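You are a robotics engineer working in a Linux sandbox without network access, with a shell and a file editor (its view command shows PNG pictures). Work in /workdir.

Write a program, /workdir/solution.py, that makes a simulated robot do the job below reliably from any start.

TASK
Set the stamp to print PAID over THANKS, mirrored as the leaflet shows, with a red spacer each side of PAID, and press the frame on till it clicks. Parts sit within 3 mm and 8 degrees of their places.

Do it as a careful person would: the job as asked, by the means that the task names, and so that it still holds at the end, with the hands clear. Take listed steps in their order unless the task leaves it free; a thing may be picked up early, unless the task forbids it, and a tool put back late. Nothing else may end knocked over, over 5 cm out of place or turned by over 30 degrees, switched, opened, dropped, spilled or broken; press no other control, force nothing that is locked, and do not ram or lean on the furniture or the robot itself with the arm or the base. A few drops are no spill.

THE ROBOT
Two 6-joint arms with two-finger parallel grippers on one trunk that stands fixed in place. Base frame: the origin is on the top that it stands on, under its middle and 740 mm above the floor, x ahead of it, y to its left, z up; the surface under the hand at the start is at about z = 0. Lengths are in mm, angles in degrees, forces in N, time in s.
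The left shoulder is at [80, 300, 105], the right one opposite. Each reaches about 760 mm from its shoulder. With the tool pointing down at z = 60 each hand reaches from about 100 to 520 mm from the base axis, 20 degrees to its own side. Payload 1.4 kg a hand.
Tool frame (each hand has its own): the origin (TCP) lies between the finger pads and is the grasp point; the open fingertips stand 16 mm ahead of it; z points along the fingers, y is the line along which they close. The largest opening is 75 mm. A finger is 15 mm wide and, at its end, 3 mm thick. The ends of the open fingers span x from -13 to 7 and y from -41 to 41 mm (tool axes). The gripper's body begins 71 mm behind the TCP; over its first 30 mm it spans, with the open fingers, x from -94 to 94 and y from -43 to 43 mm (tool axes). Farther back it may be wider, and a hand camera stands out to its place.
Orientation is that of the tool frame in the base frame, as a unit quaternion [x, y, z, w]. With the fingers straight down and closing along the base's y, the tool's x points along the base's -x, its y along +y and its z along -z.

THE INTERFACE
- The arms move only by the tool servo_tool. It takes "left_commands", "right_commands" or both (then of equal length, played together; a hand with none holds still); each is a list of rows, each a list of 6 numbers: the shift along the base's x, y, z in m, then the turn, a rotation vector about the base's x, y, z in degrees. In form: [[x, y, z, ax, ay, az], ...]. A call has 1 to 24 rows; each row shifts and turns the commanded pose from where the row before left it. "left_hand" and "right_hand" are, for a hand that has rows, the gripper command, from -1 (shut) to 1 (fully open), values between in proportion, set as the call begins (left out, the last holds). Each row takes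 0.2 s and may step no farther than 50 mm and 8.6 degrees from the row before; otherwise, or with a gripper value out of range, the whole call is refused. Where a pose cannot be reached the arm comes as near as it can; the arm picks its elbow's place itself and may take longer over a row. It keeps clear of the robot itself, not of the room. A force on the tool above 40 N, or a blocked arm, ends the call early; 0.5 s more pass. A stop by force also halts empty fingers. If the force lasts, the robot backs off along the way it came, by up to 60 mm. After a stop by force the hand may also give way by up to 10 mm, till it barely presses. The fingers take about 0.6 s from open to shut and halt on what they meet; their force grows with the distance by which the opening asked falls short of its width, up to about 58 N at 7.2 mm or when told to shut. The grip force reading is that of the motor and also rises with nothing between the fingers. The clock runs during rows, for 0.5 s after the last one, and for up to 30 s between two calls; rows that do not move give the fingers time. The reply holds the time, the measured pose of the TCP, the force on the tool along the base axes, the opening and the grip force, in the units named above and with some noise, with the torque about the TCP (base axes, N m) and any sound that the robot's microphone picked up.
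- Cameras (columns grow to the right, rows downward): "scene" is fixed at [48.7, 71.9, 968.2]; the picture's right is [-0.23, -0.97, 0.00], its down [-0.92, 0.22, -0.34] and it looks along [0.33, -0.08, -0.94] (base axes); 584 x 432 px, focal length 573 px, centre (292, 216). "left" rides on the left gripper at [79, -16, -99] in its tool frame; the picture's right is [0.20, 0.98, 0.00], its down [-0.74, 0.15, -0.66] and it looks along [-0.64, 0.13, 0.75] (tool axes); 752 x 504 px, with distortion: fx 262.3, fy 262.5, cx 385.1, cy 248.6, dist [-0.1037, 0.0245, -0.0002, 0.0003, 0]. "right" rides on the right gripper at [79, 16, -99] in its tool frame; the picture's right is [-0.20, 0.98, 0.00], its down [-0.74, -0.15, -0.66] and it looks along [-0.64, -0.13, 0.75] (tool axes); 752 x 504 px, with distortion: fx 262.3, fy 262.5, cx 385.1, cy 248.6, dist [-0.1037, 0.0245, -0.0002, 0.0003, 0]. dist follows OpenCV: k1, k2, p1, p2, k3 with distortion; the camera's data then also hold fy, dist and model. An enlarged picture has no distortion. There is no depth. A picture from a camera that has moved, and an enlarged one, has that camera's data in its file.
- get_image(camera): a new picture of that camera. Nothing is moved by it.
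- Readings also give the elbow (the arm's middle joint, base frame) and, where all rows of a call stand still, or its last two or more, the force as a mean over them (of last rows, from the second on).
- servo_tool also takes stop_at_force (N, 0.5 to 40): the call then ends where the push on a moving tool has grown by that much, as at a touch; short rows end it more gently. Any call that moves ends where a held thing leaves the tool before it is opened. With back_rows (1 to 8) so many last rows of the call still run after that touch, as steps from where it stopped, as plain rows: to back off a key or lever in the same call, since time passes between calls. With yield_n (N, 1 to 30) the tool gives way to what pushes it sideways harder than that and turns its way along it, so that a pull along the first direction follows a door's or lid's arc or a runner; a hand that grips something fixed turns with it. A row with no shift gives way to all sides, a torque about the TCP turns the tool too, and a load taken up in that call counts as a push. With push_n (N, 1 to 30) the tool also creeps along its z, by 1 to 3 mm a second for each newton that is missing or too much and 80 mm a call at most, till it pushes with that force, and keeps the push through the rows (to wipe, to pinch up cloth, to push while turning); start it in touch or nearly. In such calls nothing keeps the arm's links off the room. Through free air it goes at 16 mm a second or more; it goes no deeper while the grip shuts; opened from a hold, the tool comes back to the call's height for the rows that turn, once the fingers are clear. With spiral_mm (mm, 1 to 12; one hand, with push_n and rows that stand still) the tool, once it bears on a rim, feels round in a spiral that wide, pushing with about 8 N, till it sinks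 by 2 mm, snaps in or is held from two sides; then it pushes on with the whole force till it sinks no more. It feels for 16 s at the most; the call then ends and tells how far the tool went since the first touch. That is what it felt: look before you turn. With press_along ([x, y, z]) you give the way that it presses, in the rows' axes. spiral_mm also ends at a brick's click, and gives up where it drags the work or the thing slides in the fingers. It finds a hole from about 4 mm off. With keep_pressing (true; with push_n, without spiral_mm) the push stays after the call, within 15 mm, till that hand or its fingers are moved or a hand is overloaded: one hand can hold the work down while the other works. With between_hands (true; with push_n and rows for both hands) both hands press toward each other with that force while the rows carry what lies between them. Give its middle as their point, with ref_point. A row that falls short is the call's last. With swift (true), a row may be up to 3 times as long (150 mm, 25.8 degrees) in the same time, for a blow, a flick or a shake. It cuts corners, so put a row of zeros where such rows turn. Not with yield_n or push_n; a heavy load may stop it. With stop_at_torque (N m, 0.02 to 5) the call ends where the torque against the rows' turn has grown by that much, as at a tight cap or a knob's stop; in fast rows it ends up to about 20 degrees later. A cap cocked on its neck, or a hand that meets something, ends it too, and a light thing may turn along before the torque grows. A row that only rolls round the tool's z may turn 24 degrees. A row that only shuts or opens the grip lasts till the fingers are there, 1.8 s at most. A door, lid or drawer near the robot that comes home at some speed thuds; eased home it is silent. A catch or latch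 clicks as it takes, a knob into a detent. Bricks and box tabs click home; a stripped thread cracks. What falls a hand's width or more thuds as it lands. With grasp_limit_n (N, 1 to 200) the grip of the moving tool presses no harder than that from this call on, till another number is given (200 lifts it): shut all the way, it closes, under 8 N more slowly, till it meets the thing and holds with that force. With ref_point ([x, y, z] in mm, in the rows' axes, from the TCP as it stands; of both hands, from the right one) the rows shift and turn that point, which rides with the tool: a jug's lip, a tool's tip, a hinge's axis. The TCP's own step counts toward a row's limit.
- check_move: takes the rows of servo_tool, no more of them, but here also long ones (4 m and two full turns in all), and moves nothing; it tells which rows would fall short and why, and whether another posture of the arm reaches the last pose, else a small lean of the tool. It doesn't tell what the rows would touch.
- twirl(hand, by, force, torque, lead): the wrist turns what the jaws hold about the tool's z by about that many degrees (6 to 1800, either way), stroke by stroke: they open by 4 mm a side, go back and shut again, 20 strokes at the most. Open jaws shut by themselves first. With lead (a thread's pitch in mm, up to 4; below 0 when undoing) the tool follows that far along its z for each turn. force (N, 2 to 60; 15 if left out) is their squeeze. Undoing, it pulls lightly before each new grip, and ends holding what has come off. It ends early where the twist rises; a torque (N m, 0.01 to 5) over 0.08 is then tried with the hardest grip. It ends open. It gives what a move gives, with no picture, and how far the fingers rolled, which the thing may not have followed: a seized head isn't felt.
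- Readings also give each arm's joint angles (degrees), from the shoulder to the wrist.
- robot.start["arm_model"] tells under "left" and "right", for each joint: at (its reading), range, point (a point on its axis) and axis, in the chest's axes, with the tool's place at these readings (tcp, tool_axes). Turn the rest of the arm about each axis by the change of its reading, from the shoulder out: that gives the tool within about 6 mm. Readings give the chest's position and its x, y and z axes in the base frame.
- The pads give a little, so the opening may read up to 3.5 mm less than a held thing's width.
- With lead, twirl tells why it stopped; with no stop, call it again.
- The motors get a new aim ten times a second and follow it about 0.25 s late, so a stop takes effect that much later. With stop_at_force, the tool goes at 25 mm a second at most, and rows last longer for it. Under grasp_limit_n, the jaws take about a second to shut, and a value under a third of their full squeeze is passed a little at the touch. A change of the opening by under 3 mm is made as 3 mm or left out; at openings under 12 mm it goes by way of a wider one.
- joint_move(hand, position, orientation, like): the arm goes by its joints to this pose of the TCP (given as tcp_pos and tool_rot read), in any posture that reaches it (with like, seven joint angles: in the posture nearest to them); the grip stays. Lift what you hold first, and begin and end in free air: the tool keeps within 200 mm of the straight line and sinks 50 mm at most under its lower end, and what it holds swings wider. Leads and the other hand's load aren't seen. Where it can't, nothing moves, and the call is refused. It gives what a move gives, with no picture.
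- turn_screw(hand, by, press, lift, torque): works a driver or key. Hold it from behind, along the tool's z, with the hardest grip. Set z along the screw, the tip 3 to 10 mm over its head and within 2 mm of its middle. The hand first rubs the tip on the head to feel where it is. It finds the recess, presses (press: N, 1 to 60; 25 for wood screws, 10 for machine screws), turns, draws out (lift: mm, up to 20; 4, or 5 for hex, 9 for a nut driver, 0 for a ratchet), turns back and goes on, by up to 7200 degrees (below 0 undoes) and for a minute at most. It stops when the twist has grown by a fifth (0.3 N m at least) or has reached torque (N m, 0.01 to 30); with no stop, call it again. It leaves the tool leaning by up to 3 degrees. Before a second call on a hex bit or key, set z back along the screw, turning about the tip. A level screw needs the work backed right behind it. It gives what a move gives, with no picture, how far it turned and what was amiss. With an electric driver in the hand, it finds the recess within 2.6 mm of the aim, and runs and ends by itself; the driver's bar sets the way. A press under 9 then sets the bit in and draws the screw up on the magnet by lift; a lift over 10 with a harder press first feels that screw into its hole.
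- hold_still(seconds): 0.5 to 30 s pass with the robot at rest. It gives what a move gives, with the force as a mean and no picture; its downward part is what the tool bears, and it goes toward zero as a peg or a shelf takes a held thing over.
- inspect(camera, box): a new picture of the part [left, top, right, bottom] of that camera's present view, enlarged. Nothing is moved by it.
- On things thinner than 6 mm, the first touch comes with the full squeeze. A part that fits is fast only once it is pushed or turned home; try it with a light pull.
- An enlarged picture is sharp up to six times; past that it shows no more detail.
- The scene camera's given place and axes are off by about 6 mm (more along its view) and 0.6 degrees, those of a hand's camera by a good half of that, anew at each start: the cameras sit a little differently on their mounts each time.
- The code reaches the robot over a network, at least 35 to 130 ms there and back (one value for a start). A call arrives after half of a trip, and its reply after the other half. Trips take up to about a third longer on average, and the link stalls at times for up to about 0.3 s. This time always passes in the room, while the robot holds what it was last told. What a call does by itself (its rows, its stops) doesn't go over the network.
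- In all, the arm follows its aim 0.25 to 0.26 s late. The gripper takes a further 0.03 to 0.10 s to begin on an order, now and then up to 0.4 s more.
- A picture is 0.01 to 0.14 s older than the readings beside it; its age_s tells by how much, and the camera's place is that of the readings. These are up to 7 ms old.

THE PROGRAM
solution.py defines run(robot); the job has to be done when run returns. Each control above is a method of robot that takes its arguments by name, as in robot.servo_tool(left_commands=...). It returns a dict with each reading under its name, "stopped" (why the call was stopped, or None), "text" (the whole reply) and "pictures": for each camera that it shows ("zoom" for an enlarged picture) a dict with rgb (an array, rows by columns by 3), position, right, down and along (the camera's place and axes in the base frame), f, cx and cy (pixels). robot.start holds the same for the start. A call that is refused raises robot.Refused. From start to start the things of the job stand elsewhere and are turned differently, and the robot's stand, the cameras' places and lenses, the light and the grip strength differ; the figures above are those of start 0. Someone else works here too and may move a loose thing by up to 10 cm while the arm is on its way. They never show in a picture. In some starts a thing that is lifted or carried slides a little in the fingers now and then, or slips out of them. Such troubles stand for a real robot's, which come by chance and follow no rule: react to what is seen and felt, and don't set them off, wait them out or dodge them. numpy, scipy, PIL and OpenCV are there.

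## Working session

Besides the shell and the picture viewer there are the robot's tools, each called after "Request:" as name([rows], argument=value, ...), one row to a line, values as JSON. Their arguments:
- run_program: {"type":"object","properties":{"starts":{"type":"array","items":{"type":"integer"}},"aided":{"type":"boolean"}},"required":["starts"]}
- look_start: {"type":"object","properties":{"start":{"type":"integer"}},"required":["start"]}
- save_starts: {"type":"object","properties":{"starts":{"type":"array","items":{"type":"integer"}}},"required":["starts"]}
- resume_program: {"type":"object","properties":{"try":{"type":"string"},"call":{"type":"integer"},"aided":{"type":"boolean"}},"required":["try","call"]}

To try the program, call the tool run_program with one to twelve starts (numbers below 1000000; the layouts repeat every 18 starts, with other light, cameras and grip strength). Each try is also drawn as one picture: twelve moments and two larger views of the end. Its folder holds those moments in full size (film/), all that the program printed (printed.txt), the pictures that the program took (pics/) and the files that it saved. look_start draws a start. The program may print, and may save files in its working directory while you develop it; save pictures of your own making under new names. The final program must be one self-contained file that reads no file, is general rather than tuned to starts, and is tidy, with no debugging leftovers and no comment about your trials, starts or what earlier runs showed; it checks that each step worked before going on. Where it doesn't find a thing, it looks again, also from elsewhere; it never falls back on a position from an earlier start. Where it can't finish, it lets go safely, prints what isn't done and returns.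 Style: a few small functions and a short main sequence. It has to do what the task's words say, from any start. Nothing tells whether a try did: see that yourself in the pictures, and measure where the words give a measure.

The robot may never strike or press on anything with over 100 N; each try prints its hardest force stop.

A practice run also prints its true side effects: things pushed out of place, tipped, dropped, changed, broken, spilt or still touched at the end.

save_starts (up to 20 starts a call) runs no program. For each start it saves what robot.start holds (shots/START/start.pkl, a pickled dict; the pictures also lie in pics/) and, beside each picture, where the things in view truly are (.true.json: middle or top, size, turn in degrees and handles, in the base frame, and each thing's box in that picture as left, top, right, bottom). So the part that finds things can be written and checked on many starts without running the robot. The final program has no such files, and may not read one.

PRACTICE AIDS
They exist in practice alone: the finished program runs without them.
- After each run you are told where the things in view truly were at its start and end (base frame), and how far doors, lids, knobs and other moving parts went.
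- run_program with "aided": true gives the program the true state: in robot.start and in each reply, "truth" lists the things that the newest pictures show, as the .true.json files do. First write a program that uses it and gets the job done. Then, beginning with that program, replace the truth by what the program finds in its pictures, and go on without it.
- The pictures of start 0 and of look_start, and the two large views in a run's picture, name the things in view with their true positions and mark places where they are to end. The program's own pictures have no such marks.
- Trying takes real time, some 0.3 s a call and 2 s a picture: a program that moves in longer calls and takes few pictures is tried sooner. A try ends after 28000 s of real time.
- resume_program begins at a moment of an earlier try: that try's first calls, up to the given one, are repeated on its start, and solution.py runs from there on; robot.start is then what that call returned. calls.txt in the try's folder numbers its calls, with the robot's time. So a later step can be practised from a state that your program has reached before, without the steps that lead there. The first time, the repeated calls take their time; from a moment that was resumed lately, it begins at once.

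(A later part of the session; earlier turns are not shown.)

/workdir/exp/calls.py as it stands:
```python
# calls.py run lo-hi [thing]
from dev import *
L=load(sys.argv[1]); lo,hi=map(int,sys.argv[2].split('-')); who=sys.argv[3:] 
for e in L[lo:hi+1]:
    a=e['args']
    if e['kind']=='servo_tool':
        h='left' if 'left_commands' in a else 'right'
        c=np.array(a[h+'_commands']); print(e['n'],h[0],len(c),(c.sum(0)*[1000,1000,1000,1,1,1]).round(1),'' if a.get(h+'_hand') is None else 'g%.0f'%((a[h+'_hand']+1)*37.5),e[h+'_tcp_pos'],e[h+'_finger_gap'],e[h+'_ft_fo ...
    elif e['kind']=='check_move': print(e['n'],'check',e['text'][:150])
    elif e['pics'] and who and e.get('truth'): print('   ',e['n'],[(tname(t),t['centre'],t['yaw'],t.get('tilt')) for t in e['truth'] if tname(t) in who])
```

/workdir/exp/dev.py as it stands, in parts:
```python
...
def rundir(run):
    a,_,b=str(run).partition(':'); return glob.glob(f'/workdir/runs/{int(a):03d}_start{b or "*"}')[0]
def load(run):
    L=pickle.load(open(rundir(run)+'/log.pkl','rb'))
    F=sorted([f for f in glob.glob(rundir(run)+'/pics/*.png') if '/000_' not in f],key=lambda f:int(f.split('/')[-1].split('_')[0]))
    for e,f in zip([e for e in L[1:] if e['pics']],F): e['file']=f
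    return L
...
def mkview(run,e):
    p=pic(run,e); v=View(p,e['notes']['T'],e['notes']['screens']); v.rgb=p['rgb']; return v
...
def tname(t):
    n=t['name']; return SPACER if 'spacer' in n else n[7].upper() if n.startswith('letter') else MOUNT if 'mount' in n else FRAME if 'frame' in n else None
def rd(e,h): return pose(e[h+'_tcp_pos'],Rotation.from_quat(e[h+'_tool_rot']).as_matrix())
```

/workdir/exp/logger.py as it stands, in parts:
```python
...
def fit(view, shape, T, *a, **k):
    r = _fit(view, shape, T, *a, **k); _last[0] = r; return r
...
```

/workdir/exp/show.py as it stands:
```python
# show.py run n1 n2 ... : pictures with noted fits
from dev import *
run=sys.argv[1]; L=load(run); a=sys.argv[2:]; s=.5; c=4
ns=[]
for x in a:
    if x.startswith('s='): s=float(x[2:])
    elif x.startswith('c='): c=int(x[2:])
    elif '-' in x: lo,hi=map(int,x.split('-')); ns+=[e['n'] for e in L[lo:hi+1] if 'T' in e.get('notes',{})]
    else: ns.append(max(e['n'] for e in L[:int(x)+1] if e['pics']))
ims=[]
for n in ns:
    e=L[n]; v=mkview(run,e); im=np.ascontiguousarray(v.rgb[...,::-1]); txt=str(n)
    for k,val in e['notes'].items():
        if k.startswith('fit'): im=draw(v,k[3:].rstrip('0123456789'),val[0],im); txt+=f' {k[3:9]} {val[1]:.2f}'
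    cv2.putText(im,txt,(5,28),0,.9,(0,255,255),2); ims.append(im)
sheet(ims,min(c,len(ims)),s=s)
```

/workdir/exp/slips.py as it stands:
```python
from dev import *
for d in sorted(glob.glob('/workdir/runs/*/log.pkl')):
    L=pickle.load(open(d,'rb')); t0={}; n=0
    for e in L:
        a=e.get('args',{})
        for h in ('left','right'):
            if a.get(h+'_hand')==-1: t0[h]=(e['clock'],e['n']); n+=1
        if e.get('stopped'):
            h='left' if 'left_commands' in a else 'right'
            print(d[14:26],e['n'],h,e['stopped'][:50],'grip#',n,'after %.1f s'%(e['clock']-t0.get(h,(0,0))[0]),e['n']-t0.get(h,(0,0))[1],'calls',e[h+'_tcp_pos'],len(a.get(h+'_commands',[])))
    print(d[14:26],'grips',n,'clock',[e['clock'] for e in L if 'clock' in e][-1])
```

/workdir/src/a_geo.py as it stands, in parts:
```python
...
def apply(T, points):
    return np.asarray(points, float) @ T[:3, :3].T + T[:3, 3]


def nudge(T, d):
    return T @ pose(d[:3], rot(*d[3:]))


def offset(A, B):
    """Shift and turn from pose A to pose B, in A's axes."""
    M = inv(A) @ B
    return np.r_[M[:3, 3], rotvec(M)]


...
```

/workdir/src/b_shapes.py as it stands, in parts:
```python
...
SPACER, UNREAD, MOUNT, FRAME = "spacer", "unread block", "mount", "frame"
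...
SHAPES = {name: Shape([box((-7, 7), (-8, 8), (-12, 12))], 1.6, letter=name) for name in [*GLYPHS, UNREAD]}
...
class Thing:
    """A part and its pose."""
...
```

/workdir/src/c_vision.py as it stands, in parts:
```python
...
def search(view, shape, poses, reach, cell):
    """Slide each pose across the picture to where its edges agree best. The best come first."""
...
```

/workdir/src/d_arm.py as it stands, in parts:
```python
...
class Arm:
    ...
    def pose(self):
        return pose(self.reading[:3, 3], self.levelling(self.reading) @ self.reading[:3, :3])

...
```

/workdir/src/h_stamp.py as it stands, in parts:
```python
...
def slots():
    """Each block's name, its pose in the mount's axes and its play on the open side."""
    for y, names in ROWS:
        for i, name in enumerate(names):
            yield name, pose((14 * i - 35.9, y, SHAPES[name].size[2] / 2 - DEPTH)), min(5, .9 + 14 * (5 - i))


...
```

```bash
cd /workdir/exp; sed -i "s#runs/\*/log#runs/01[1-9]*/log#" slips.py; python slips.py | tail -42; python show.py 17:5 828 830 834 838 840 844 s=.55 c=3; python calls.py 17:5 826-845 K mount | cut -c1-200
```

```text
011_start9/l 199 left stopped in row 4 (left hand): the force on the too grip# 4 after 37.2 s 37 calls [121.8, 15.4, 42.8] 19
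011_start9/l 210 left stopped in row 3 (left hand): the force on the too grip# 5 after 1.3 s 1 calls [111.5, 18.0, 14.0] 5
011_start9/l grips 5 clock 215.3
012_start9/l grips 0 clock 29.2
013_start9/l 177 left stopped in row 18 (left hand): the arm was blocked grip# 2 after 31.9 s 38 calls [89.2, -2.6, 103.6] 18
013_start9/l 382 left stopped in row 1 (left hand): the force on the too grip# 6 after 14.0 s 16 calls [269.0, 200.9, 78.5] 1
013_start9/l 392 left stopped in row 1 (left hand): the force on the too grip# 6 after 20.7 s 26 calls [269.8, 204.8, 54.2] 5
013_start9/l grips 9 clock 532.4
014_start9/l grips 0 clock 65.1
015_start7/l grips 0 clock 72.6
015_start9/l grips 0 clock 82.6
016_start1/l 821 left stopped in row 6 (left hand): the arm was blocked; grip# 10 after 266.4 s 329 calls [6.3, 143.0, 110.8] 6
016_start1/l grips 10 clock 713.5
016_start5/l grips 5 clock 294.5
016_start7/l 528 left stopped in row 1 (left hand): the held thing left  grip# 10 after 10.1 s 20 calls [241.5, 303.2, 47.1] 1
016_start7/l 698 left stopped in row 10 (left hand): the held thing left grip# 14 after 4.5 s 5 calls [143.1, 154.4, 126.0] 24
016_start7/l grips 15 clock 649.2
016_start9/l 299 left stopped in row 3 (left hand): the held thing left  grip# 5 after 1.5 s 1 calls [151.1, 469.3, 80.2] 3
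016_start9/l grips 5 clock 465.2
017_start1/l grips 0 clock 239.4
017_start2/l 1820 left stopped in row 4 (left hand): the force on the too grip# 30 after 10.4 s 10 calls [255.3, 73.1, 76.5] 4
017_start2/l grips 30 clock 1660.2
017_start3/l 80 left stopped in row 16 (left hand): the arm was blocked grip# 0 after 83.4 s 80 calls [31.9, 158.2, 137.1] 20
017_start3/l grips 2 clock 191.6
017_start5/l grips 16 clock 968.5
017_start7/l 1223 right stopped in row 3 (right hand): the held thing left grip# 24 after 1.3 s 1 calls [274.6, -199.2, 87.8] 3
017_start7/l grips 29 clock 1363.0
017_start9/l grips 13 clock 865.3
    826 [('mount', [199.0, 235.0, 18.0], -32.0, 0), ('K', [176.0, 229.0, 84.0], -32.0, 5)]
827 l 1 [ -0.9  -1.2 -12.9  -0.3  -0.4   0.5]  [178.2, 222.9, 84.7] 13.9 [-0.1, 0.5, 0.2]  
    828 [('mount', [199.0, 235.0, 18.0], -32.0, 0), ('K', [176.0, 227.0, 71.0], -32.0, 5)]
829 l 3 [ -4.7   0.8 -22.    1.   -3.7  -0.2]  [171.6, 222.8, 63.7] 13.9 [1.5, 0.1, 2.1]  
    830 [('mount', [199.0, 235.0, 18.0], -32.0, 0), ('K', [171.0, 228.0, 49.0], -32.0, 8)]
831 l 1 [ 5.6  1.9 -2.9  0.4  0.3  1.3]  [173.3, 224.0, 63.2] 13.9 [-0.5, -1.1, 4.3]  
    832 [('mount', [199.0, 235.0, 18.0], -32.0, 0), ('K', [171.0, 229.0, 49.0], -30.0, 7)]
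833 l 1 [ 3.8  1.8 -2.4  0.1 -0.6 -0.5]  [174.4, 224.1, 62.9] 13.9 [-0.9, -0.6, 4.8]  
    834 [('mount', [199.0, 235.0, 18.0], -32.0, 0), ('K', [171.0, 229.0, 49.0], -30.0, 7)]
835 l 1 [ 4.6  1.2 -3.1  0.2 -0.5 -0.8]  [180.0, 225.2, 59.9] 13.9 [-0.5, -0.5, 0.8]  
    836 [('mount', [199.0, 235.0, 18.0], -32.0, 0), ('K', [178.0, 230.0, 46.0], -31.0, 8)]
837 l 4 [ -0.   -0.  -10.7   0.6   0.4   0. ]  [180.6, 224.4, 52.9] 13.9 [-1.1, -2.8, 11.2]  
    838 [('mount', [199.0, 235.0, 18.0], -32.0, 0), ('K', [177.0, 229.0, 40.0], -31.0, 7)]
839 l 3 [-5.1  3.  -5.2  0.6  0.4  0. ]  [180.2, 224.6, 53.1] 13.9 [1.0, -4.4, 14.9]  
    840 [('mount', [199.0, 235.0, 18.0], -32.0, 0), ('K', [177.0, 230.0, 39.0], -31.0, 7)]
841 l 5 [0. 0. 0. 0. 0. 0.] g22 [177.4, 225.2, 54.7] 22.1 [-0.1, -1.6, 0.4]  
842 l 2 [ 0.   0.  24.   0.6  0.4  0. ]  [179.4, 230.1, 60.4] 22.1 [0.1, -1.4, -1.2]  
843 l 2 [ 0.   0.  20.   0.6  0.4  0. ] g60 [181.0, 230.3, 80.2] 59.8 [-0.1, 0.2, -1.0]  
    844 [('mount', [202.0, 242.0, 18.0], -38.0, 0), ('K', [180.0, 241.0, 40.0], -38.0, 6)]
845 l 3 [ 0.   0.  40.   0.5  0.4  0. ]  [181.3, 232.3, 120.6] 59.8 [0.1, 0.6, -1.1]  
```

View /workdir/pics/m.png

```text
The path /workdir/pics/m.png does not exist. Please provide a valid path.
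```

```bash
cd /workdir/exp; python show.py 17:5 826 828 830 838 840 844 s=.55 c=3
```

```text
(no output)
```

View /workdir/pics/m.png

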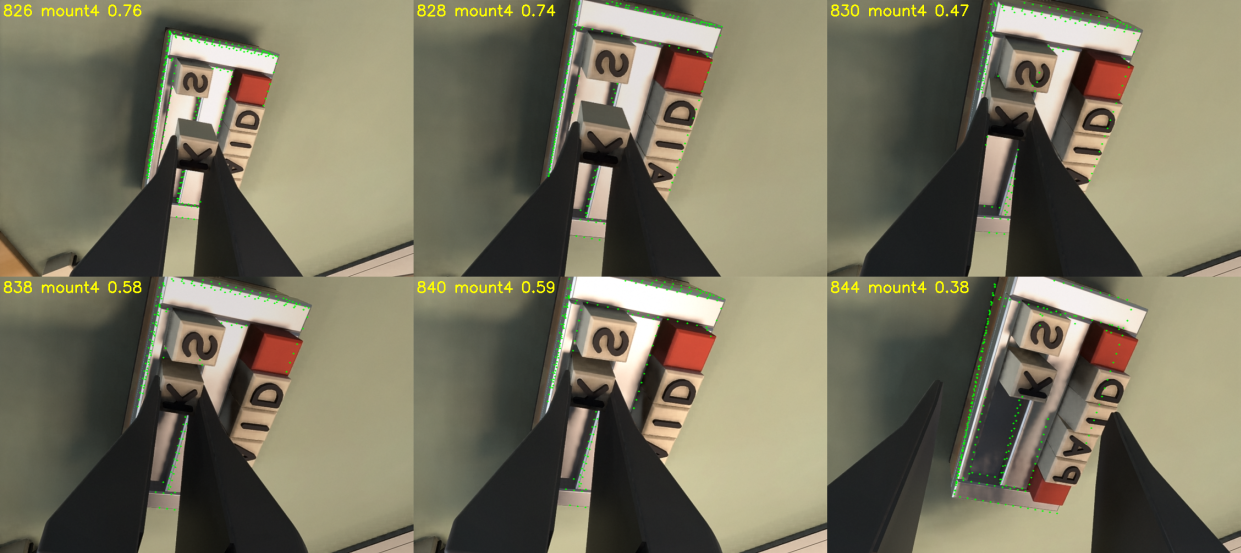

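```bash
cd /workdir/exp; cat > t2.py <<'E'
from dev import *
import copy,re
def joined(parts):
    s=copy.copy(SHAPES[MOUNT])
    s.rows=np.vstack([s.rows]+[p.shape.rows+np.outer([1,0,1,1,0,0,0],p.place) for p in parts])
    s.boxes=np.vstack([s.boxes]+[p.shape.boxes+p.place for p in parts]); return s
run=sys.argv[1]; L=load(run); S=list(slots())
for line in open(rundir(run)+'/dbg.txt'):
    w=line.split()
    if len(w)>1 and w[1] in('hover','end'):
        n=int(w[0]); k=(len(w)-2)//2; e=L[n]; v=mkview(run,e); v.screens=v.screens[:2 if w[1]=='hover' else 1]
        T0,s0=[val for kk,val in e['notes'].items() if kk.startswith('fitmount')][0]
        parts=[Thing(nm,sl.copy()) for nm,sl,_ in S[:k]]
        sh=joined(parts); t0=time.time()
        res=[]
        for a,b in ((0,0),(0,6),(0,-6),(6,0),(-6,0)):
            T=nudge(T0,[0,0,0,b,a,0]); T=search(v,sh,[T],6,1)[0]; res.append(fit(v,sh,T,slack=(10,10,10,5,5,4))[::-1])
        res.sort(key=lambda r:-r[0]); T=res[0][1]
        for it in range(2):
            for p in parts:
                v2=copy.copy(v); v2.screens=v.screens+[(T,np.vstack([SHAPES[MOUNT].boxes]+[q.shape.boxes+q.place for q in parts if q is not p]))]
                r=max((fit(v2,p.shape,T@p.T@pose((dx,0,0)),(.6,.4,.25,.15),(3,.02,.02,.02,.02,.02)) for dx in ((0,2,4,6) if it==0 else (0,))),key=lambda r:r[1])
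                if r[1]>.5: p.T[0,3]=apply(inv(T),r[0][:3,3])[0]
            T,s=fit(v,joined(parts),T,(.6,.4,.25,.15),slack=(10,10,10,5,5,4))
        # up in the reading frame
        tool=e['notes']['tool']; prev=[x for x in L[:n] if 'left_tool_rot' in x][-1]; R=rd(prev,'left')[:3,:3]@tool[:3,:3].T
        tr=[t for t in e['truth'] if tname(t) not in (None,MOUNT) and t['centre'][2]>55]
        print(n,w[1][0],k,'old %.2f'%s0,(R@T0[:3,2])[:2]*57.3,'new %.2f'%s,(R@T[:3,2])[:2]*57.3,'agree',sum(norm(offset(res[0][1],r[1])[3:])<1 for r in res),'d',offset(T0,T).round(1),'true tilt',[t['tilt'] for t in tr],'x',np.array([p.T[0,3]-S[i][1][0,3] for i,p in enumerate(parts)]).round(1),flush=True)
        if n>int(sys.argv[2]): break
E
python t2.py 17:9 530 & python t2.py 17:7 1500 > /tmp/o7; wait; cat /tmp/o7
```

```text
125 h 0 old 0.86 [-1.71  2.66] new 0.86 [-1.7   2.65] agree 4 d [ 0. -0.  0.  0. -0.  0.] true tilt [7] x []
139 e 1 old 0.84 [-1.17  2.59] new 0.83 [-1.06  2.52] agree 4 d [ 0.  -0.  -0.   0.1  0.   0. ] true tilt [] x [1.8]
166 h 1 old 0.78 [-2.41  2.2 ] new 0.84 [-1.98  2.27] agree 3 d [ 0.6 -0.1 -0.2  0.3  0.3 -0. ] true tilt [2] x [1.8]
178 e 2 old 0.79 [-1.99  2.39] new 0.78 [-1.81  2.34] agree 3 d [-0.  -0.   0.   0.2  0.1  0. ] true tilt [] x [0.2 0.3]
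265 h 2 old 0.81 [-2.79  1.9 ] new 0.77 [-2.14  2.07] agree 3 d [ 0.8 -0.1 -0.4  0.4  0.5 -0.1] true tilt [2] x [0.1 0.3]
279 e 3 old 0.69 [-2.46  1.8 ] new 0.66 [-1.95  2.05] agree 3 d [ 0.9 -0.  -0.5  0.3  0.5  0.1] true tilt [] x [0.2 0.  0.4]
347 h 3 old 0.77 [-2.68  1.25] new 0.75 [-2.05  1.99] agree 3 d [ 0.6 -0.  -0.1  0.1  1.   0. ] true tilt [3] x [0.1 0.  0.4]
363 e 4 old 0.72 [-2.76  1.51] new 0.65 [-1.72  1.97] agree 4 d [ 0.6 -0.1  0.   0.6  1.   0. ] true tilt [] x [0.2 0.1 0.1 0.6]
434 h 4 old 0.77 [ 0.18 -2.9 ] new 0.63 [-1.52  0.39] agree 5 d [ 0.8  0.2  0.6 -3.3  1.8 -0.7] true tilt [4] x [0.1 0.2 0.1 0.6]
448 e 5 old 0.65 [ 0.84 -3.54] new 0.71 [-1.29  1.98] agree 5 d [ 0.2  0.2  2.2 -4.8  3.4 -0.2] true tilt [] x [ 0.1 -0.1 -0.2  0.4  1.3]
474 h 5 old 0.64 [ 2.39 -4.02] new 0.71 [-1.65  1.68] agree 5 d [-0.8  0.5  2.2 -6.5  2.5  0.3] true tilt [13] x [ 0.1  0.  -0.   0.5  1. ]
504 h 5 old 0.70 [-5.84  2.6 ] new 0.75 [-1.91  1.7 ] agree 5 d [ 0.5 -0.7  0.7  3.8  1.5  0.3] true tilt [9] x [ 0.1 -0.  -0.1  0.5  4.8]
524 h 5 old 0.71 [ 0.5  -2.88] new 0.75 [-1.6  1.7] agree 5 d [ 0.4  0.   1.5 -4.3  2.7 -0.3] true tilt [10] x [ 0.  -0.  -0.1  0.5  4.9]
581 h 5 old 0.69 [ 0.4  -3.21] new 0.65 [-1.84  1.4 ] agree 1 d [-0.1  0.3  2.4 -4.4  2.6  0. ] true tilt [6] x [-0.  -0.  -0.1  0.4  4.9]
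174 h 0 old 0.74 [-0.73 -1.98] new 0.74 [-0.76 -2.  ] agree 3 d [-0. -0.  0.  0.  0.  0.] true tilt [5] x []
190 e 1 old 0.73 [-0.34 -2.12] new 0.72 [-0.58 -2.15] agree 3 d [ 0.  -0.  -0.   0.2  0.   0. ] true tilt [] x [1.1]
715 h 1 old 0.63 [-0.94  1.02] new 0.74 [-1.18 -1.62] agree 3 d [0.7 0.1 1.6 0.3 2.6 0. ] true tilt [2] x [1.1]
729 e 2 old 0.72 [-0.68 -1.78] new 0.69 [-1.16 -1.83] agree 3 d [ 0.  -0.  -0.   0.5  0.   0. ] true tilt [] x [1.1 1. ]
905 h 2 old 0.76 [-0.99 -1.58] new 0.74 [-1.69 -1.69] agree 3 d [-0.  -0.1  0.1  0.7  0.1  0. ] true tilt [3] x [1.  0.9]
921 e 3 old 0.71 [-0.9  -1.81] new 0.68 [-0.86 -1.86] agree 3 d [ 0.  0.  0. -0.  0. -0.] true tilt [] x [0.5 0.5 0. ]
996 h 3 old 0.79 [-0.47 -1.74] new 0.78 [-0.68 -2.33] agree 4 d [ 0.9 -0.1 -0.5  0.2  0.6  0. ] true tilt [3] x [-0.4 -0.4  0.3]
1012 e 4 old 0.74 [-0.72 -1.88] new 0.71 [-1.04 -1.96] agree 3 d [ 0.  -0.   0.   0.3  0.1  0. ] true tilt [] x [0.2 0.1 0.2 0.7]
1087 h 4 old 0.80 [0.5  0.07] new 0.79 [-1.18 -1.76] agree 1 d [-0.3  0.   2.4  1.7  1.8 -0. ] true tilt [4] x [0.2 0.1 0.  0.5]
1105 e 5 old 0.79 [-0.83 -1.94] new 0.73 [-1.2  -2.01] agree 3 d [ 0.  -0.   0.   0.4  0.1  0. ] true tilt [] x [0.2 0.1 0.1 0.3 0.7]
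1177 h 5 old 0.80 [-0.23 -0.3 ] new 0.81 [-1.46 -1.9 ] agree 5 d [ 0.   0.1  1.4  1.2  1.6 -0.3] true tilt [2] x [0.1 0.  0.1 0.1 0.5]
1205 e 6 old 0.86 [-0.45 -0.55] new 0.78 [-1.21 -1.61] agree 5 d [-0.   0.   1.   0.8  1.1 -0.1] true tilt [] x [ 0.1 -0.  -0.   0.   0.5  0.2]
1296 h 6 old 0.65 [-2.03 -1.52] new 0.66 [-2.09 -1.94] agree 4 d [-0.4 -0.1  1.   0.1  0.4 -0.1] true tilt [2] x [ 0.1 -0.4  0.1  0.2  0.   0. ]
1310 e 7 old 0.65 [-1.88 -1.54] new 0.65 [-1.06 -1.84] agree 4 d [-0.4  0.   0.7 -0.8  0.3 -0.3] true tilt [] x [ 0.1 -0.2  0.4  0.4  0.   0.4  0.6]
1464 h 7 old 0.66 [-2.16 -7.48] new 0.68 [-1.37 -1.87] agree 2 d [-0.6 -0.   6.6 -0.8 -5.6 -0.2] true tilt [4] x [ 0.  -0.1 -0.   0.1  0.6  0.   0.4]
1480 e 8 old 0.60 [-0.73 -6.01] new 0.70 [-0.5  -1.92] agree 4 d [-2.2  0.  -0.3 -0.3 -4.1 -0.1] true tilt [] x [ 0.1 -0.   0.1  0.2  0.8  0.3  0.   0.6]
```

```bash
cd /workdir; awk '$1>1195 && $1<1360' runs/017_start2/dbg.txt | cut -c1-170; cd exp; python calls.py 17:2 1255-1268 N A mount K| cut -c1-250; python calls.py 17:3 74-84 | cut -c1-250;  python calls.py 16:1 815-823 | cut -c1-250; python - <<'E'
from dev import *
for r,n in (('17:3',80),('16:1',821),('13:9',177)):
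    L=load(r); print(L[n]['stopped'], L[n]['left_joint angles'], L[n]['left_elbow'], L[n]['right_tcp_pos'], L[n-1]['text'][:200]); print(L[0]['arm_model']['left']['point'][0], L[0]['chest position'])
E
```

```text
1207 load   0.8   0.1   1.2  -0.1   0.3  -0.0 | True
1211 load   1.1   0.5  -2.0   0.1   0.6   0.0 | True
1214 hover spacer 1.00 D 0.95 I 0.96 A 0.93 P 0.85 spacer 0.03 S 0.93 K 0.93
1216 align   3.4   0.7  -0.6   0.8  -0.5   1.8 |   0.7   0.0  -0.3 |
1218 align  -0.5  -0.2   2.1   0.5   0.3   0.9 |   1.2  -2.3   1.5 |
1220 down   5.1   1.0   6.6   0.9   0.7   0.8 |  -0.3   1.2   0.4 | 3.5244202438026484
1222 slide   3.5   1.2  -4.1   1.5   0.3   0.1 |   0.8  -0.3   0.5 | 295.2  84.6  38.1 |
1224 slide   2.6   1.2  -2.8   1.2  -0.6  -0.3 |  -1.0  -1.0  -0.3 | 295.3  85.3  37.6 |
1226 slide   2.7   1.4  -0.1   0.9  -1.3  -0.3 |  -1.4  -1.4  -1.1 | 295.3  85.4  37.8 |
1230 end spacer 0.92 D 0.94 I 0.97 A 0.93 P 0.93 spacer 1.00 S 0.94 K 0.95 N 0.90
1235 take left A 248.3 286.5  10.8 | 1.0
1248 load   0.3   0.5  -1.0   0.1   0.2   0.2 | True
1252 load  -0.1   0.0   0.1   0.1  -0.1  -0.0 | True
1255 hover spacer 1.00 D 0.95 I 0.95 A 0.93 P 0.93 spacer 0.93 S 0.93 K 0.95 N 0.89
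1257 align   1.2   0.7  -2.2   1.6  -0.9  -0.2 |   0.1  -0.3   1.0 |
1259 down   6.3  -0.1   3.7   2.4  -0.9  -0.1 |   0.5  -0.2   0.8 | 4.671597512991344
1261 slide   3.6  -0.1  -0.3   2.6  -0.2  -0.4 |   0.2  -1.2   2.1 | 295.9  82.9  34.0 |
1263 slide  -0.2   0.2   0.2   3.0  -0.2  -0.4 |  -0.1  -1.8   0.0 | 295.5  82.1  34.1 |
1267 end spacer 1.00 D 0.97 I 0.95 A 0.95 P 0.95 spacer 1.00 S 0.97 K 0.95 N 0.94 A 0.96
1273 take right H 363.4 -218.7  18.2 | 1.0
1286 load   1.0   0.1   0.3   0.1   0.2   0.1 | True
1292 load  -0.1   0.0  -0.2   0.0  -0.2   0.0 | True
1316 take left H 154.8 -10.9  14.1 | 1.0
1329 load  -0.5  -0.4  -1.1  -0.0  -0.4   0.1 | True
1333 load   0.3   0.3  -0.5  -0.0   0.2  -0.0 | True
1336 hover spacer 1.00 D 0.94 I 0.97 A 0.95 P 0.94 spacer 1.00 S 0.96 K 0.96 N 0.96 A 0.96
1338 align   0.3   0.5   2.9   0.6  -0.5   0.1 |  -0.6  -0.5   0.4 |
1340 align  -0.0   1.0   0.8   0.3   0.2   0.1 |   1.8  -1.8   1.1 |
1342 align  -0.1   0.7  -0.3   0.1   0.4   0.2 |  -0.5   0.8   0.3 |
1344 down   4.3   0.1   1.9  -0.0   0.8  -0.0 |  -0.6  -0.7   0.2 | 5.251086506176538
1346 slide   2.0  -0.2   0.5  -0.2   1.0  -0.0 |   0.2  -1.3   0.3 | 296.6  82.3  34.6 |
1348 slide   1.6  -0.0  -0.2  -0.2   0.5  -0.3 |  -1.5  -0.7  -0.2 | 297.0  82.7  34.7 |
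1350 slide   0.3  -0.1   1.1  -0.2   0.0  -0.4 |  -0.8  -1.4   0.2 | 296.6  81.9  33.7 |
1354 end spacer 1.00 D 0.95 I 0.98 A 0.95 P 0.94 spacer 1.00 S 0.96 K 0.95 N 0.94 A 0.97 H 0.93
    1255 [('mount', [293.0, 79.0, 18.0], 55.0, 0), ('A', [302.0, 65.0, 39.0], -126.0, 0), ('A', [274.0, 82.0, 70.0], -126.0, 2), ('N', [285.0, 94.0, 39.0], -125.0, 0), ('K', [293.0, 105.0, 39.0], -125.0, 0)]
1256 l 3 [ -3.4  -3.1 -21.3   0.7  -2.7   0.2]  [272.1, 79.6, 66.8] 14.2 [0.1, -0.3, 1.0]  
    1257 [('mount', [293.0, 79.0, 18.0], 55.0, 0), ('A', [302.0, 65.0, 39.0], -126.0, 0), ('A', [273.0, 78.0, 52.0], -126.0, 3), ('N', [285.0, 94.0, 39.0], -125.0, 0), ('K', [293.0, 105.0, 39.0], -125.0, 0)]
1258 l 4 [-0.1  0.1 -9.3  0.  -0.   0. ]  [271.5, 78.8, 57.9] 14.2 [0.5, -0.2, 0.8]  
    1259 [('mount', [293.0, 79.0, 18.0], 55.0, 0), ('A', [302.0, 65.0, 39.0], -126.0, 0), ('A', [272.0, 78.0, 43.0], -126.0, 3), ('N', [285.0, 94.0, 39.0], -125.0, 0), ('K', [293.0, 105.0, 39.0], -125.0, 0)]
1260 l 3 [ 4.   5.8 -2.1  0.1 -0.   0. ]  [274.8, 83.0, 54.6] 14.2 [0.2, -1.2, 2.1]  
    1261 [('mount', [293.0, 79.0, 18.0], 55.0, 0), ('A', [302.0, 65.0, 39.0], -126.0, 0), ('A', [275.0, 81.0, 39.0], -126.0, 3), ('N', [285.0, 94.0, 39.0], -125.0, 0), ('K', [293.0, 105.0, 39.0], -125.0, 0)]
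1262 l 2 [ 2.5  3.5  1.8  0.1 -0.   0. ]  [277.1, 85.3, 55.3] 14.2 [-0.1, -1.8, 0.0]  
    1263 [('mount', [293.0, 79.0, 18.0], 55.0, 0), ('A', [302.0, 65.0, 39.0], -126.0, 0), ('A', [277.0, 83.0, 40.0], -126.0, 3), ('N', [286.0, 94.0, 39.0], -126.0, 0), ('K', [293.0, 106.0, 39.0], -126.0, 0)]
1264 l 5 [0. 0. 0. 0. 0. 0.] g22 [275.9, 87.3, 55.2] 22.1 [0.3, -0.4, 0.2]  
1265 l 2 [ 0.  0. 24.  0. -0.  0.]  [275.0, 87.4, 76.0] 22.1 [-0.4, -0.4, -0.9]  
1266 l 2 [ 0.  0. 20.  0. -0.  0.] g60 [275.6, 88.5, 97.6] 60.2 [-0.2, -0.3, -0.7]  
    1267 [('mount', [293.0, 79.0, 18.0], 55.0, 0), ('A', [302.0, 65.0, 39.0], -126.0, 0), ('A', [277.0, 83.0, 39.0], -126.0, 0), ('N', [285.0, 94.0, 39.0], -126.0, 0), ('K', [293.0, 106.0, 39.0], -126.0, 0)]
1268 check every row is in reach
74 check every row is in reach
75 l 8 [-114.5 -103.6    0.8    0.4    0.4  -28.8] g75 [200.8, 33.8, 109.9] 74.9 [0.2, -0.4, 0.0]  
79 check every row is in reach
80 l 20 [-226.7  143.6    0.4    2.7    3.   -63. ] g75 [31.9, 158.2, 137.1] 74.9 [0.7, -1.8, 1.1] stopped in row 16 (left hand): the arm was blocked (forearm on the robot's body); the commanded pose is now the measured one 
81 check every row is in reach
82 l 5 [ 27.6  -8.5 -26.7  -0.7   0.1  12. ] g75 [58.0, 151.3, 110.0] 74.9 [-0.4, -0.2, -0.3]  
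84 check every row is in reach
815 check every row is in reach
816 l 16 [-200.6  166.1   -0.9    0.4    1.   -60. ] g75 [-63.8, 174.1, 110.2] 75.0 [0.0, 1.0, 0.3]  
820 check every row is in reach
821 l 6 [ 93.1 -46.8  -0.4  -0.    0.2  34.3] g75 [6.3, 143.0, 110.8] 75.0 [1.2, 1.1, -1.2] stopped in row 6 (left hand): the arm was blocked; the commanded pose is now the measured one 
822 check every row is in reach
823 l 9 [141.    5.4  -0.8  -1.5  -0.3  49.3] g75 [145.8, 145.9, 110.1] 75.0 [-0.5, -2.0, 1.4]  
stopped in row 16 (left hand): the arm was blocked (forearm on the robot's body); the commanded pose is now the measured one [100.3, -14.1, 0.0, 115.2, 83.6, 88.9, -1.7] [67.9, 344.0, 361.1] [264.3, -352.7, 125.5] every row is in reach
[60.0, 300.0, -40.9] [0.0, 0.1, 104.8]
stopped in row 6 (left hand): the arm was blocked; the commanded pose is now the measured one [108.3, -16.6, 0.0, 121.5, 72.0, 89.3, -0.7] [77.0, 352.9, 358.1] [261.5, -352.7, 122.9] every row is in reach
[60.0, 300.0, -40.9] [0.1, -0.0, 105.1]
stopped in row 18 (left hand): the arm was blocked (arm near the robot's body); the commanded pose is now the measured one [82.8, 13.8, 0.0, 93.6, 69.5, 88.2, 4.9] [70.0, 218.1, 361.1] [262.5, -354.4, 126.2] every row is in reach
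[60.0, 300.0, -40.9] [-0.1, 0.2, 105.0]
```

```bash
cd /workdir; cat runs/017_start3/printed.txt | head -20; ls runs/017_start3/film; sed -n 78,84p runs/017_start3/calls.txt | cut -c1-300; cd exp; python - <<'E'
from dev import *
L=load('17:3'); e=L[80]; print(e['text'][:900])
c=np.array(e['args']['left_commands']); p=np.array(L[75]['left_tcp_pos'])+np.cumsum(c[:,:3],0)*1000; print(np.c_[p,np.hypot(p[:,0]-60,p[:,1]-300)].round(0))
print(L[0]['arm_model']['left'])
E
```

```text
Lost('too many setbacks')
calls 191 cpu 40
00_0s.png
01_19s.png
02_29s.png
03_46s.png
04_58s.png
05_79s.png
06_90s.png
07_110s.png
08_123s.png
09_149s.png
10_168s.png
11_192s.png
78 79.1 s inspect
79 79.8 s check_move
80 83.4 s servo_tool
81 83.5 s check_move
82 85.1 s servo_tool
83 85.2 s get_image
84 86.0 s check_move
clock: 83.4
left_tcp_pos: [31.9, 158.2, 137.1]
left_tool_rot: [0.776, 0.629, 0.024, -0.034]
left_ft_force: [0.7, -1.8, 1.1]
left_wrist_torque: [0.0, 0.0, 0.02]
left_finger_gap: 74.9
left_finger_force: 0.1
left_joint angles: [100.3, -14.1, 0.0, 115.2, 83.6, 88.9, -1.7]
left_elbow: [67.9, 344.0, 361.1]
right_tcp_pos: [264.3, -352.7, 125.5]
right_tool_rot: [0.125, 0.992, 0.009, 0.018]
right_ft_force: [0.4, -0.3, 0.1]
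right_wrist_torque: [0.01, 0.02, -0.01]
right_finger_gap: 74.9
right_finger_force: 0.1
right_joint angles: [-15.4, -5.5, 0.0, 109.4, 74.2, 88.6, -1.0]
right_elbow: [55.0, -298.9, 368.0]
left joints allow a turn about the tool's z of: [100.0, -100.0]
the left forearm leant on something, up to 44 N
chest position: [-0.1, 0.1, 104.8]
chest axes: [[1.0, 0.0, 0.0], [0.0, 1.0, 0.0], [0.0, 0.0, 1.0]]
hardest press of base, trunk or arm so far: 43 N
stops so far: 1
stopped in row 16 (l
[[187.  60. 121. 271.]
 [173.  87. 128. 241.]
 [159. 114. 133. 211.]
 [145. 141. 136. 180.]
 [130. 168. 135. 150.]
 [117. 161. 135. 150.]
 [103. 156. 135. 150.]
 [ 88. 153. 135. 150.]
 [ 73. 151. 135. 150.]
 [ 58. 150. 135. 150.]
 [ 43. 151. 135. 150.]
 [ 29. 154. 135. 150.]
 [ 14. 158. 135. 150.]
 [  0. 163. 135. 150.]
 [-13. 169. 135. 150.]
 [-26. 177. 135. 150.]
 [-26. 177. 110. 150.]
 [-26. 177. 110. 150.]
 [-26. 177. 110. 150.]
 [-26. 177. 110. 150.]]
{'at': [0.41, 25.86, 0.0, 75.0, 80.21, 89.73, 0.42], 'range': [[-148.0, 173.0], [-88.0, 118.0], [0.0, 0.0], [2.0, 175.0], [-88.0, 88.0], [2.0, 178.0], [-118.0, 118.0]], 'point': [[60.0, 300.0, -40.9], [80.0, 299.8, 0.0], [80.0, 299.8, 0.0], [195.2, 299.0, 237.6], [447.1, 297.2, 250.3], [485.2, 297.0, 175.6], [445.0, 297.1, 141.0]], 'axis': [[0.0, 0.0, -1.0], [0.0071, 1.0, 0.0], [0.0, 0.0, 0.0], [0.0071, 1.0, 0.0], [0.0071, 1.0, 0.0], [0.9998, -0.0071, -0.0188], [0.0189, 0.0045, 0.9998]], 'slides': [False, False, False, False, False, False, False], 'tcp': [398.6, 296.5, 10.9], 'tool_axes': [[-0.9998, -0.0002, 0.0189], [-0.0003, 1.0, -0.0045], [-0.0189, -0.0045, -0.9998]]}
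```

View /workdir/runs/017_start3/film.png

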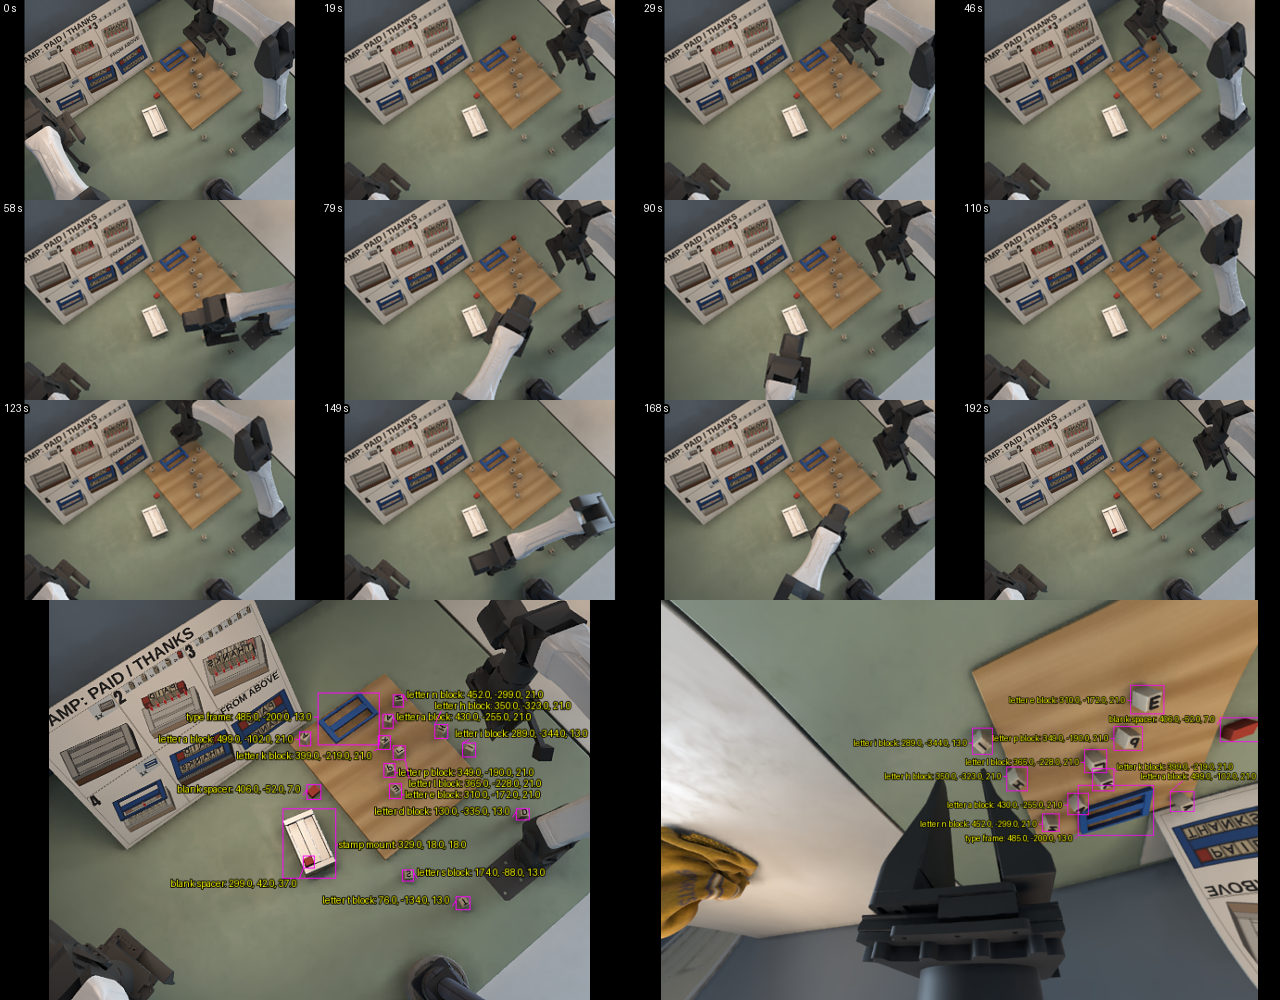

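```bash
cd /workdir/exp; cat > lean.py <<'E'
from dev import *
import re
for d in sorted(glob.glob('/workdir/runs/%s*/log.pkl'%sys.argv[1])):
    L=pickle.load(open(d,'rb')); last=None; print(d[14:26])
    for i,e in enumerate(L):
        t=e.get('text','')
        ls=[l for l in t.splitlines() if not re.match(r'(clock|left_|right_|chest|left joints|right joints|stops so far|hardest press|every row|row |picture|the picture)',l) and l.strip()]
        if e['kind']=='servo_tool':
            ls=[l for l in ls if not re.match(sys.argv[2] if len(sys.argv)>2 else 'xx',l)]
            h='left' if 'left_commands' in e['args'] else 'right'
            if ls: print('  ',i,h,e[h+'_tcp_pos'],e[h+'_joint angles'],[l[:130] for l in ls])
E
python lean.py '01[67]' | cut -c1-300 | head -60
```

```text
016_start1/l
   540 right [494.3, -98.8, 90.6] [25.1, 58.0, 0.0, 24.8, 87.0, 91.7, 4.2] ['right hand out of reach, approached as far as the arm can: row 2 (row 2: joint 4 at its end (1 is at the shoulder); short by 7.0 m']
   551 right [491.7, -98.6, 85.9] [25.1, 59.9, 0.0, 22.3, 89.0, 91.4, 3.8] ['right hand out of reach, approached as far as the arm can: row 2 (row 2: joint 4 at its end (1 is at the shoulder); short by 11.0 ']
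   562 right [490.2, -97.5, 83.9] [25.3, 59.9, 0.0, 22.8, 89.0, 91.3, 3.9] ['right hand out of reach, approached as far as the arm can: row 2 (row 2: joint 4 at its end (1 is at the shoulder); short by 11.0 ']
   573 right [493.8, -98.1, 86.0] [25.1, 61.0, 0.0, 20.1, 89.8, 91.3, 4.1] ['right hand out of reach, approached as far as the arm can: row 2 (row 2: joint 4 at its end (1 is at the shoulder); short by 11.0 ']
   584 right [488.3, -101.5, 84.6] [24.9, 60.0, 0.0, 22.4, 89.9, 91.1, 4.0] ['right hand out of reach, approached as far as the arm can: row 2 (row 2: joint 4 at its end (1 is at the shoulder); short by 9.0 m']
   595 right [491.0, -102.4, 84.0] [24.8, 60.7, 0.0, 21.2, 90.1, 91.5, 3.7] ['right hand out of reach, approached as far as the arm can: row 2 (row 2: joint 4 at its end (1 is at the shoulder); short by 11.0 ']
   605 right [497.2, -96.0, 99.7] [25.2, 57.2, 0.0, 24.2, 86.6, 91.3, 3.7] ['right hand out of reach, approached as far as the arm can: row 2 (row 2: joint 4 at its end (1 is at the shoulder); short by 11.0 ']
   616 right [489.9, -99.0, 72.7] [25.1, 61.8, 0.0, 21.8, 89.6, 91.2, 3.9] ['right hand out of reach, approached as far as the arm can: row 1 (row 1: joint 4 at its end (1 is at the shoulder); short by 6.0 m']
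   626 right [495.5, -98.2, 79.1] [25.0, 62.0, 0.0, 19.8, 89.5, 91.7, 4.3] ['right hand out of reach, approached as far as the arm can: row 1 (row 1: joint 4 at its end (1 is at the shoulder); short by 6.0 m']
   637 right [494.0, -98.1, 78.9] [25.0, 60.6, 0.0, 22.6, 88.2, 91.3, 3.9] ['right hand out of reach, approached as far as the arm can: row 1 (row 1: joint 4 at its end (1 is at the shoulder); short by 7.0 m']
   700 left [59.9, 124.7, 108.1] [90.3, -17.6, 0.0, 122.5, 68.8, 90.2, -0.2] ['the left forearm leant on something, up to 6 N']
   821 left [6.3, 143.0, 110.8] [108.3, -16.6, 0.0, 121.5, 72.0, 89.3, -0.7] ['the left forearm leant on something, up to 17 N', 'stopped in row 6 (left hand): the arm was blocked; the commanded pose is now the measured one']
016_start5/l
   114 left [180.8, 263.4, 84.2] [19.2, -23.4, 0.0, 132.2, 70.6, 88.6, -12.4] ["left hand out of reach, approached as far as the arm can: row 2 (row 2: the arm would meet the robot's body; short by 6.0 mm and 0"]
   126 left [179.5, 263.3, 84.9] [21.5, -23.3, 0.0, 132.1, 70.9, 90.7, -10.2] ["left hand out of reach, approached as far as the arm can: row 2 (row 2: the arm would meet the robot's body; short by 6.0 mm and 0"]
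   138 left [181.3, 263.1, 83.5] [20.7, -23.2, 0.0, 132.3, 70.3, 90.1, -10.9] ["left hand out of reach, approached as far as the arm can: row 2 (row 2: the arm would meet the robot's body; short by 5.0 mm and 0"]
   185 left [182.9, 262.3, 84.1] [21.0, -22.7, 0.0, 131.8, 70.4, 90.3, -10.6] ["left hand out of reach, approached as far as the arm can: row 2 (row 2: the arm would meet the robot's body; short by 6.0 mm and 0"]
   197 left [180.2, 261.3, 86.2] [21.4, -23.5, 0.0, 131.9, 70.9, 90.1, -9.8] ["left hand out of reach, approached as far as the arm can: row 2 (row 2: the arm would meet the robot's body; short by 6.0 mm and 0"]
   208 left [178.8, 262.4, 87.0] [21.6, -23.7, 0.0, 131.8, 71.3, 90.4, -9.8] ["left hand out of reach, approached as far as the arm can: row 2 (row 2: the arm would meet the robot's body; short by 6.0 mm and 0"]
   254 left [182.1, 260.8, 83.8] [22.1, -22.7, 0.0, 132.0, 70.2, 90.7, -9.7] ["left hand out of reach, approached as far as the arm can: row 2 (row 2: the arm would meet the robot's body; short by 5.0 mm and 0"]
   266 left [181.3, 262.3, 85.0] [21.2, -23.3, 0.0, 132.0, 70.6, 90.3, -10.4] ["left hand out of reach, approached as far as the arm can: row 2 (row 2: the arm would meet the robot's body; short by 6.0 mm and 0"]
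   278 left [179.7, 263.2, 85.1] [20.7, -23.0, 0.0, 131.9, 71.0, 90.0, -10.6] ["left hand out of reach, approached as far as the arm can: row 2 (row 2: the arm would meet the robot's body; short by 7.0 mm and 0"]
   325 left [182.1, 263.1, 83.4] [21.4, -22.1, 0.0, 131.9, 70.5, 90.8, -10.3] ["left hand out of reach, approached as far as the arm can: row 2 (row 2: the arm would meet the robot's body; short by 5.0 mm and 0"]
   338 left [177.8, 258.7, 88.6] [25.8, -23.8, 0.0, 131.5, 71.6, 93.2, -6.1] ["left hand out of reach, approached as far as the arm can: row 1 (row 1: the arm would meet the robot's body; short by 4.0 mm and 0"]
   349 left [179.0, 262.1, 84.7] [21.0, -22.7, 0.0, 131.9, 71.0, 89.8, -10.3] ["left hand out of reach, approached as far as the arm can: row 2 (row 2: the arm would meet the robot's body; short by 7.0 mm and 0"]
   397 left [181.7, 261.7, 82.5] [21.8, -22.2, 0.0, 132.0, 70.3, 90.6, -10.3] ["left hand out of reach, approached as far as the arm can: row 2 (row 2: the arm would meet the robot's body; short by 4.0 mm and 0"]
   409 left [180.1, 262.0, 85.8] [20.9, -24.0, 0.0, 132.1, 70.7, 89.7, -10.4] ["left hand out of reach, approached as far as the arm can: row 2 (row 2: the arm would meet the robot's body; short by 7.0 mm and 0"]
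   420 left [180.3, 262.8, 85.6] [21.0, -23.5, 0.0, 132.0, 70.8, 90.1, -10.3] ["left hand out of reach, approached as far as the arm can: row 2 (row 2: the arm would meet the robot's body; short by 7.0 mm and 0"]
016_start7/l
   528 left [241.5, 303.2, 47.1] [14.1, -35.5, 0.0, 148.9, 44.0, 116.2, 40.6] ['stopped in row 1 (left hand): the held thing left the tool; the commanded pose is now the measured one']
   698 left [143.1, 154.4, 126.0] [62.3, -13.2, 0.0, 116.0, 77.2, 92.4, 1.7] ['stopped in row 10 (left hand): the held thing left the tool; the commanded pose is now the measured one']
016_start9/l
   299 left [151.1, 469.3, 80.2] [-62.0, -9.5, 0.0, 123.1, 63.7, 89.6, 0.0] ['stopped in row 3 (left hand): the held thing left the tool; the commanded pose is now the measured one']
   413 left [-8.9, 141.7, 110.4] [112.1, -15.0, 0.0, 120.4, 71.6, 88.2, -0.9] ["left hand out of reach, approached as far as the arm can: row 16 (row 16: the arm would meet the robot's body; short by 6.0 mm and"]
017_start1/l
017_start2/l
   1820 left [255.3, 73.1, 76.5] [60.1, 4.5, 0.0, 112.0, 57.3, 95.8, -65.1] ['stopped in row 4 (left hand): the force on the tool passed its limit at 44 N (the readings are from after the stop); the commanded']
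017_start3/l
   80 left [31.9, 158.2, 137.1] [100.3, -14.1, 0.0, 115.2, 83.6, 88.9, -1.7] ['the left forearm leant on something, up to 44 N', "stopped in row 16 (left hand): the arm was blocked (forearm on the robot's body); the commanded pose is now the measured one"]
017_start5/l
017_start7/l
   1223 right [274.6, -199.2, 87.8] [23.8, -0.8, 0.0, 113.4, 63.8, 90.3, 8.4] ['stopped in row 3 (right hand): the held thing left the tool; the commanded pose is now the measured one']
017_start9/l
```

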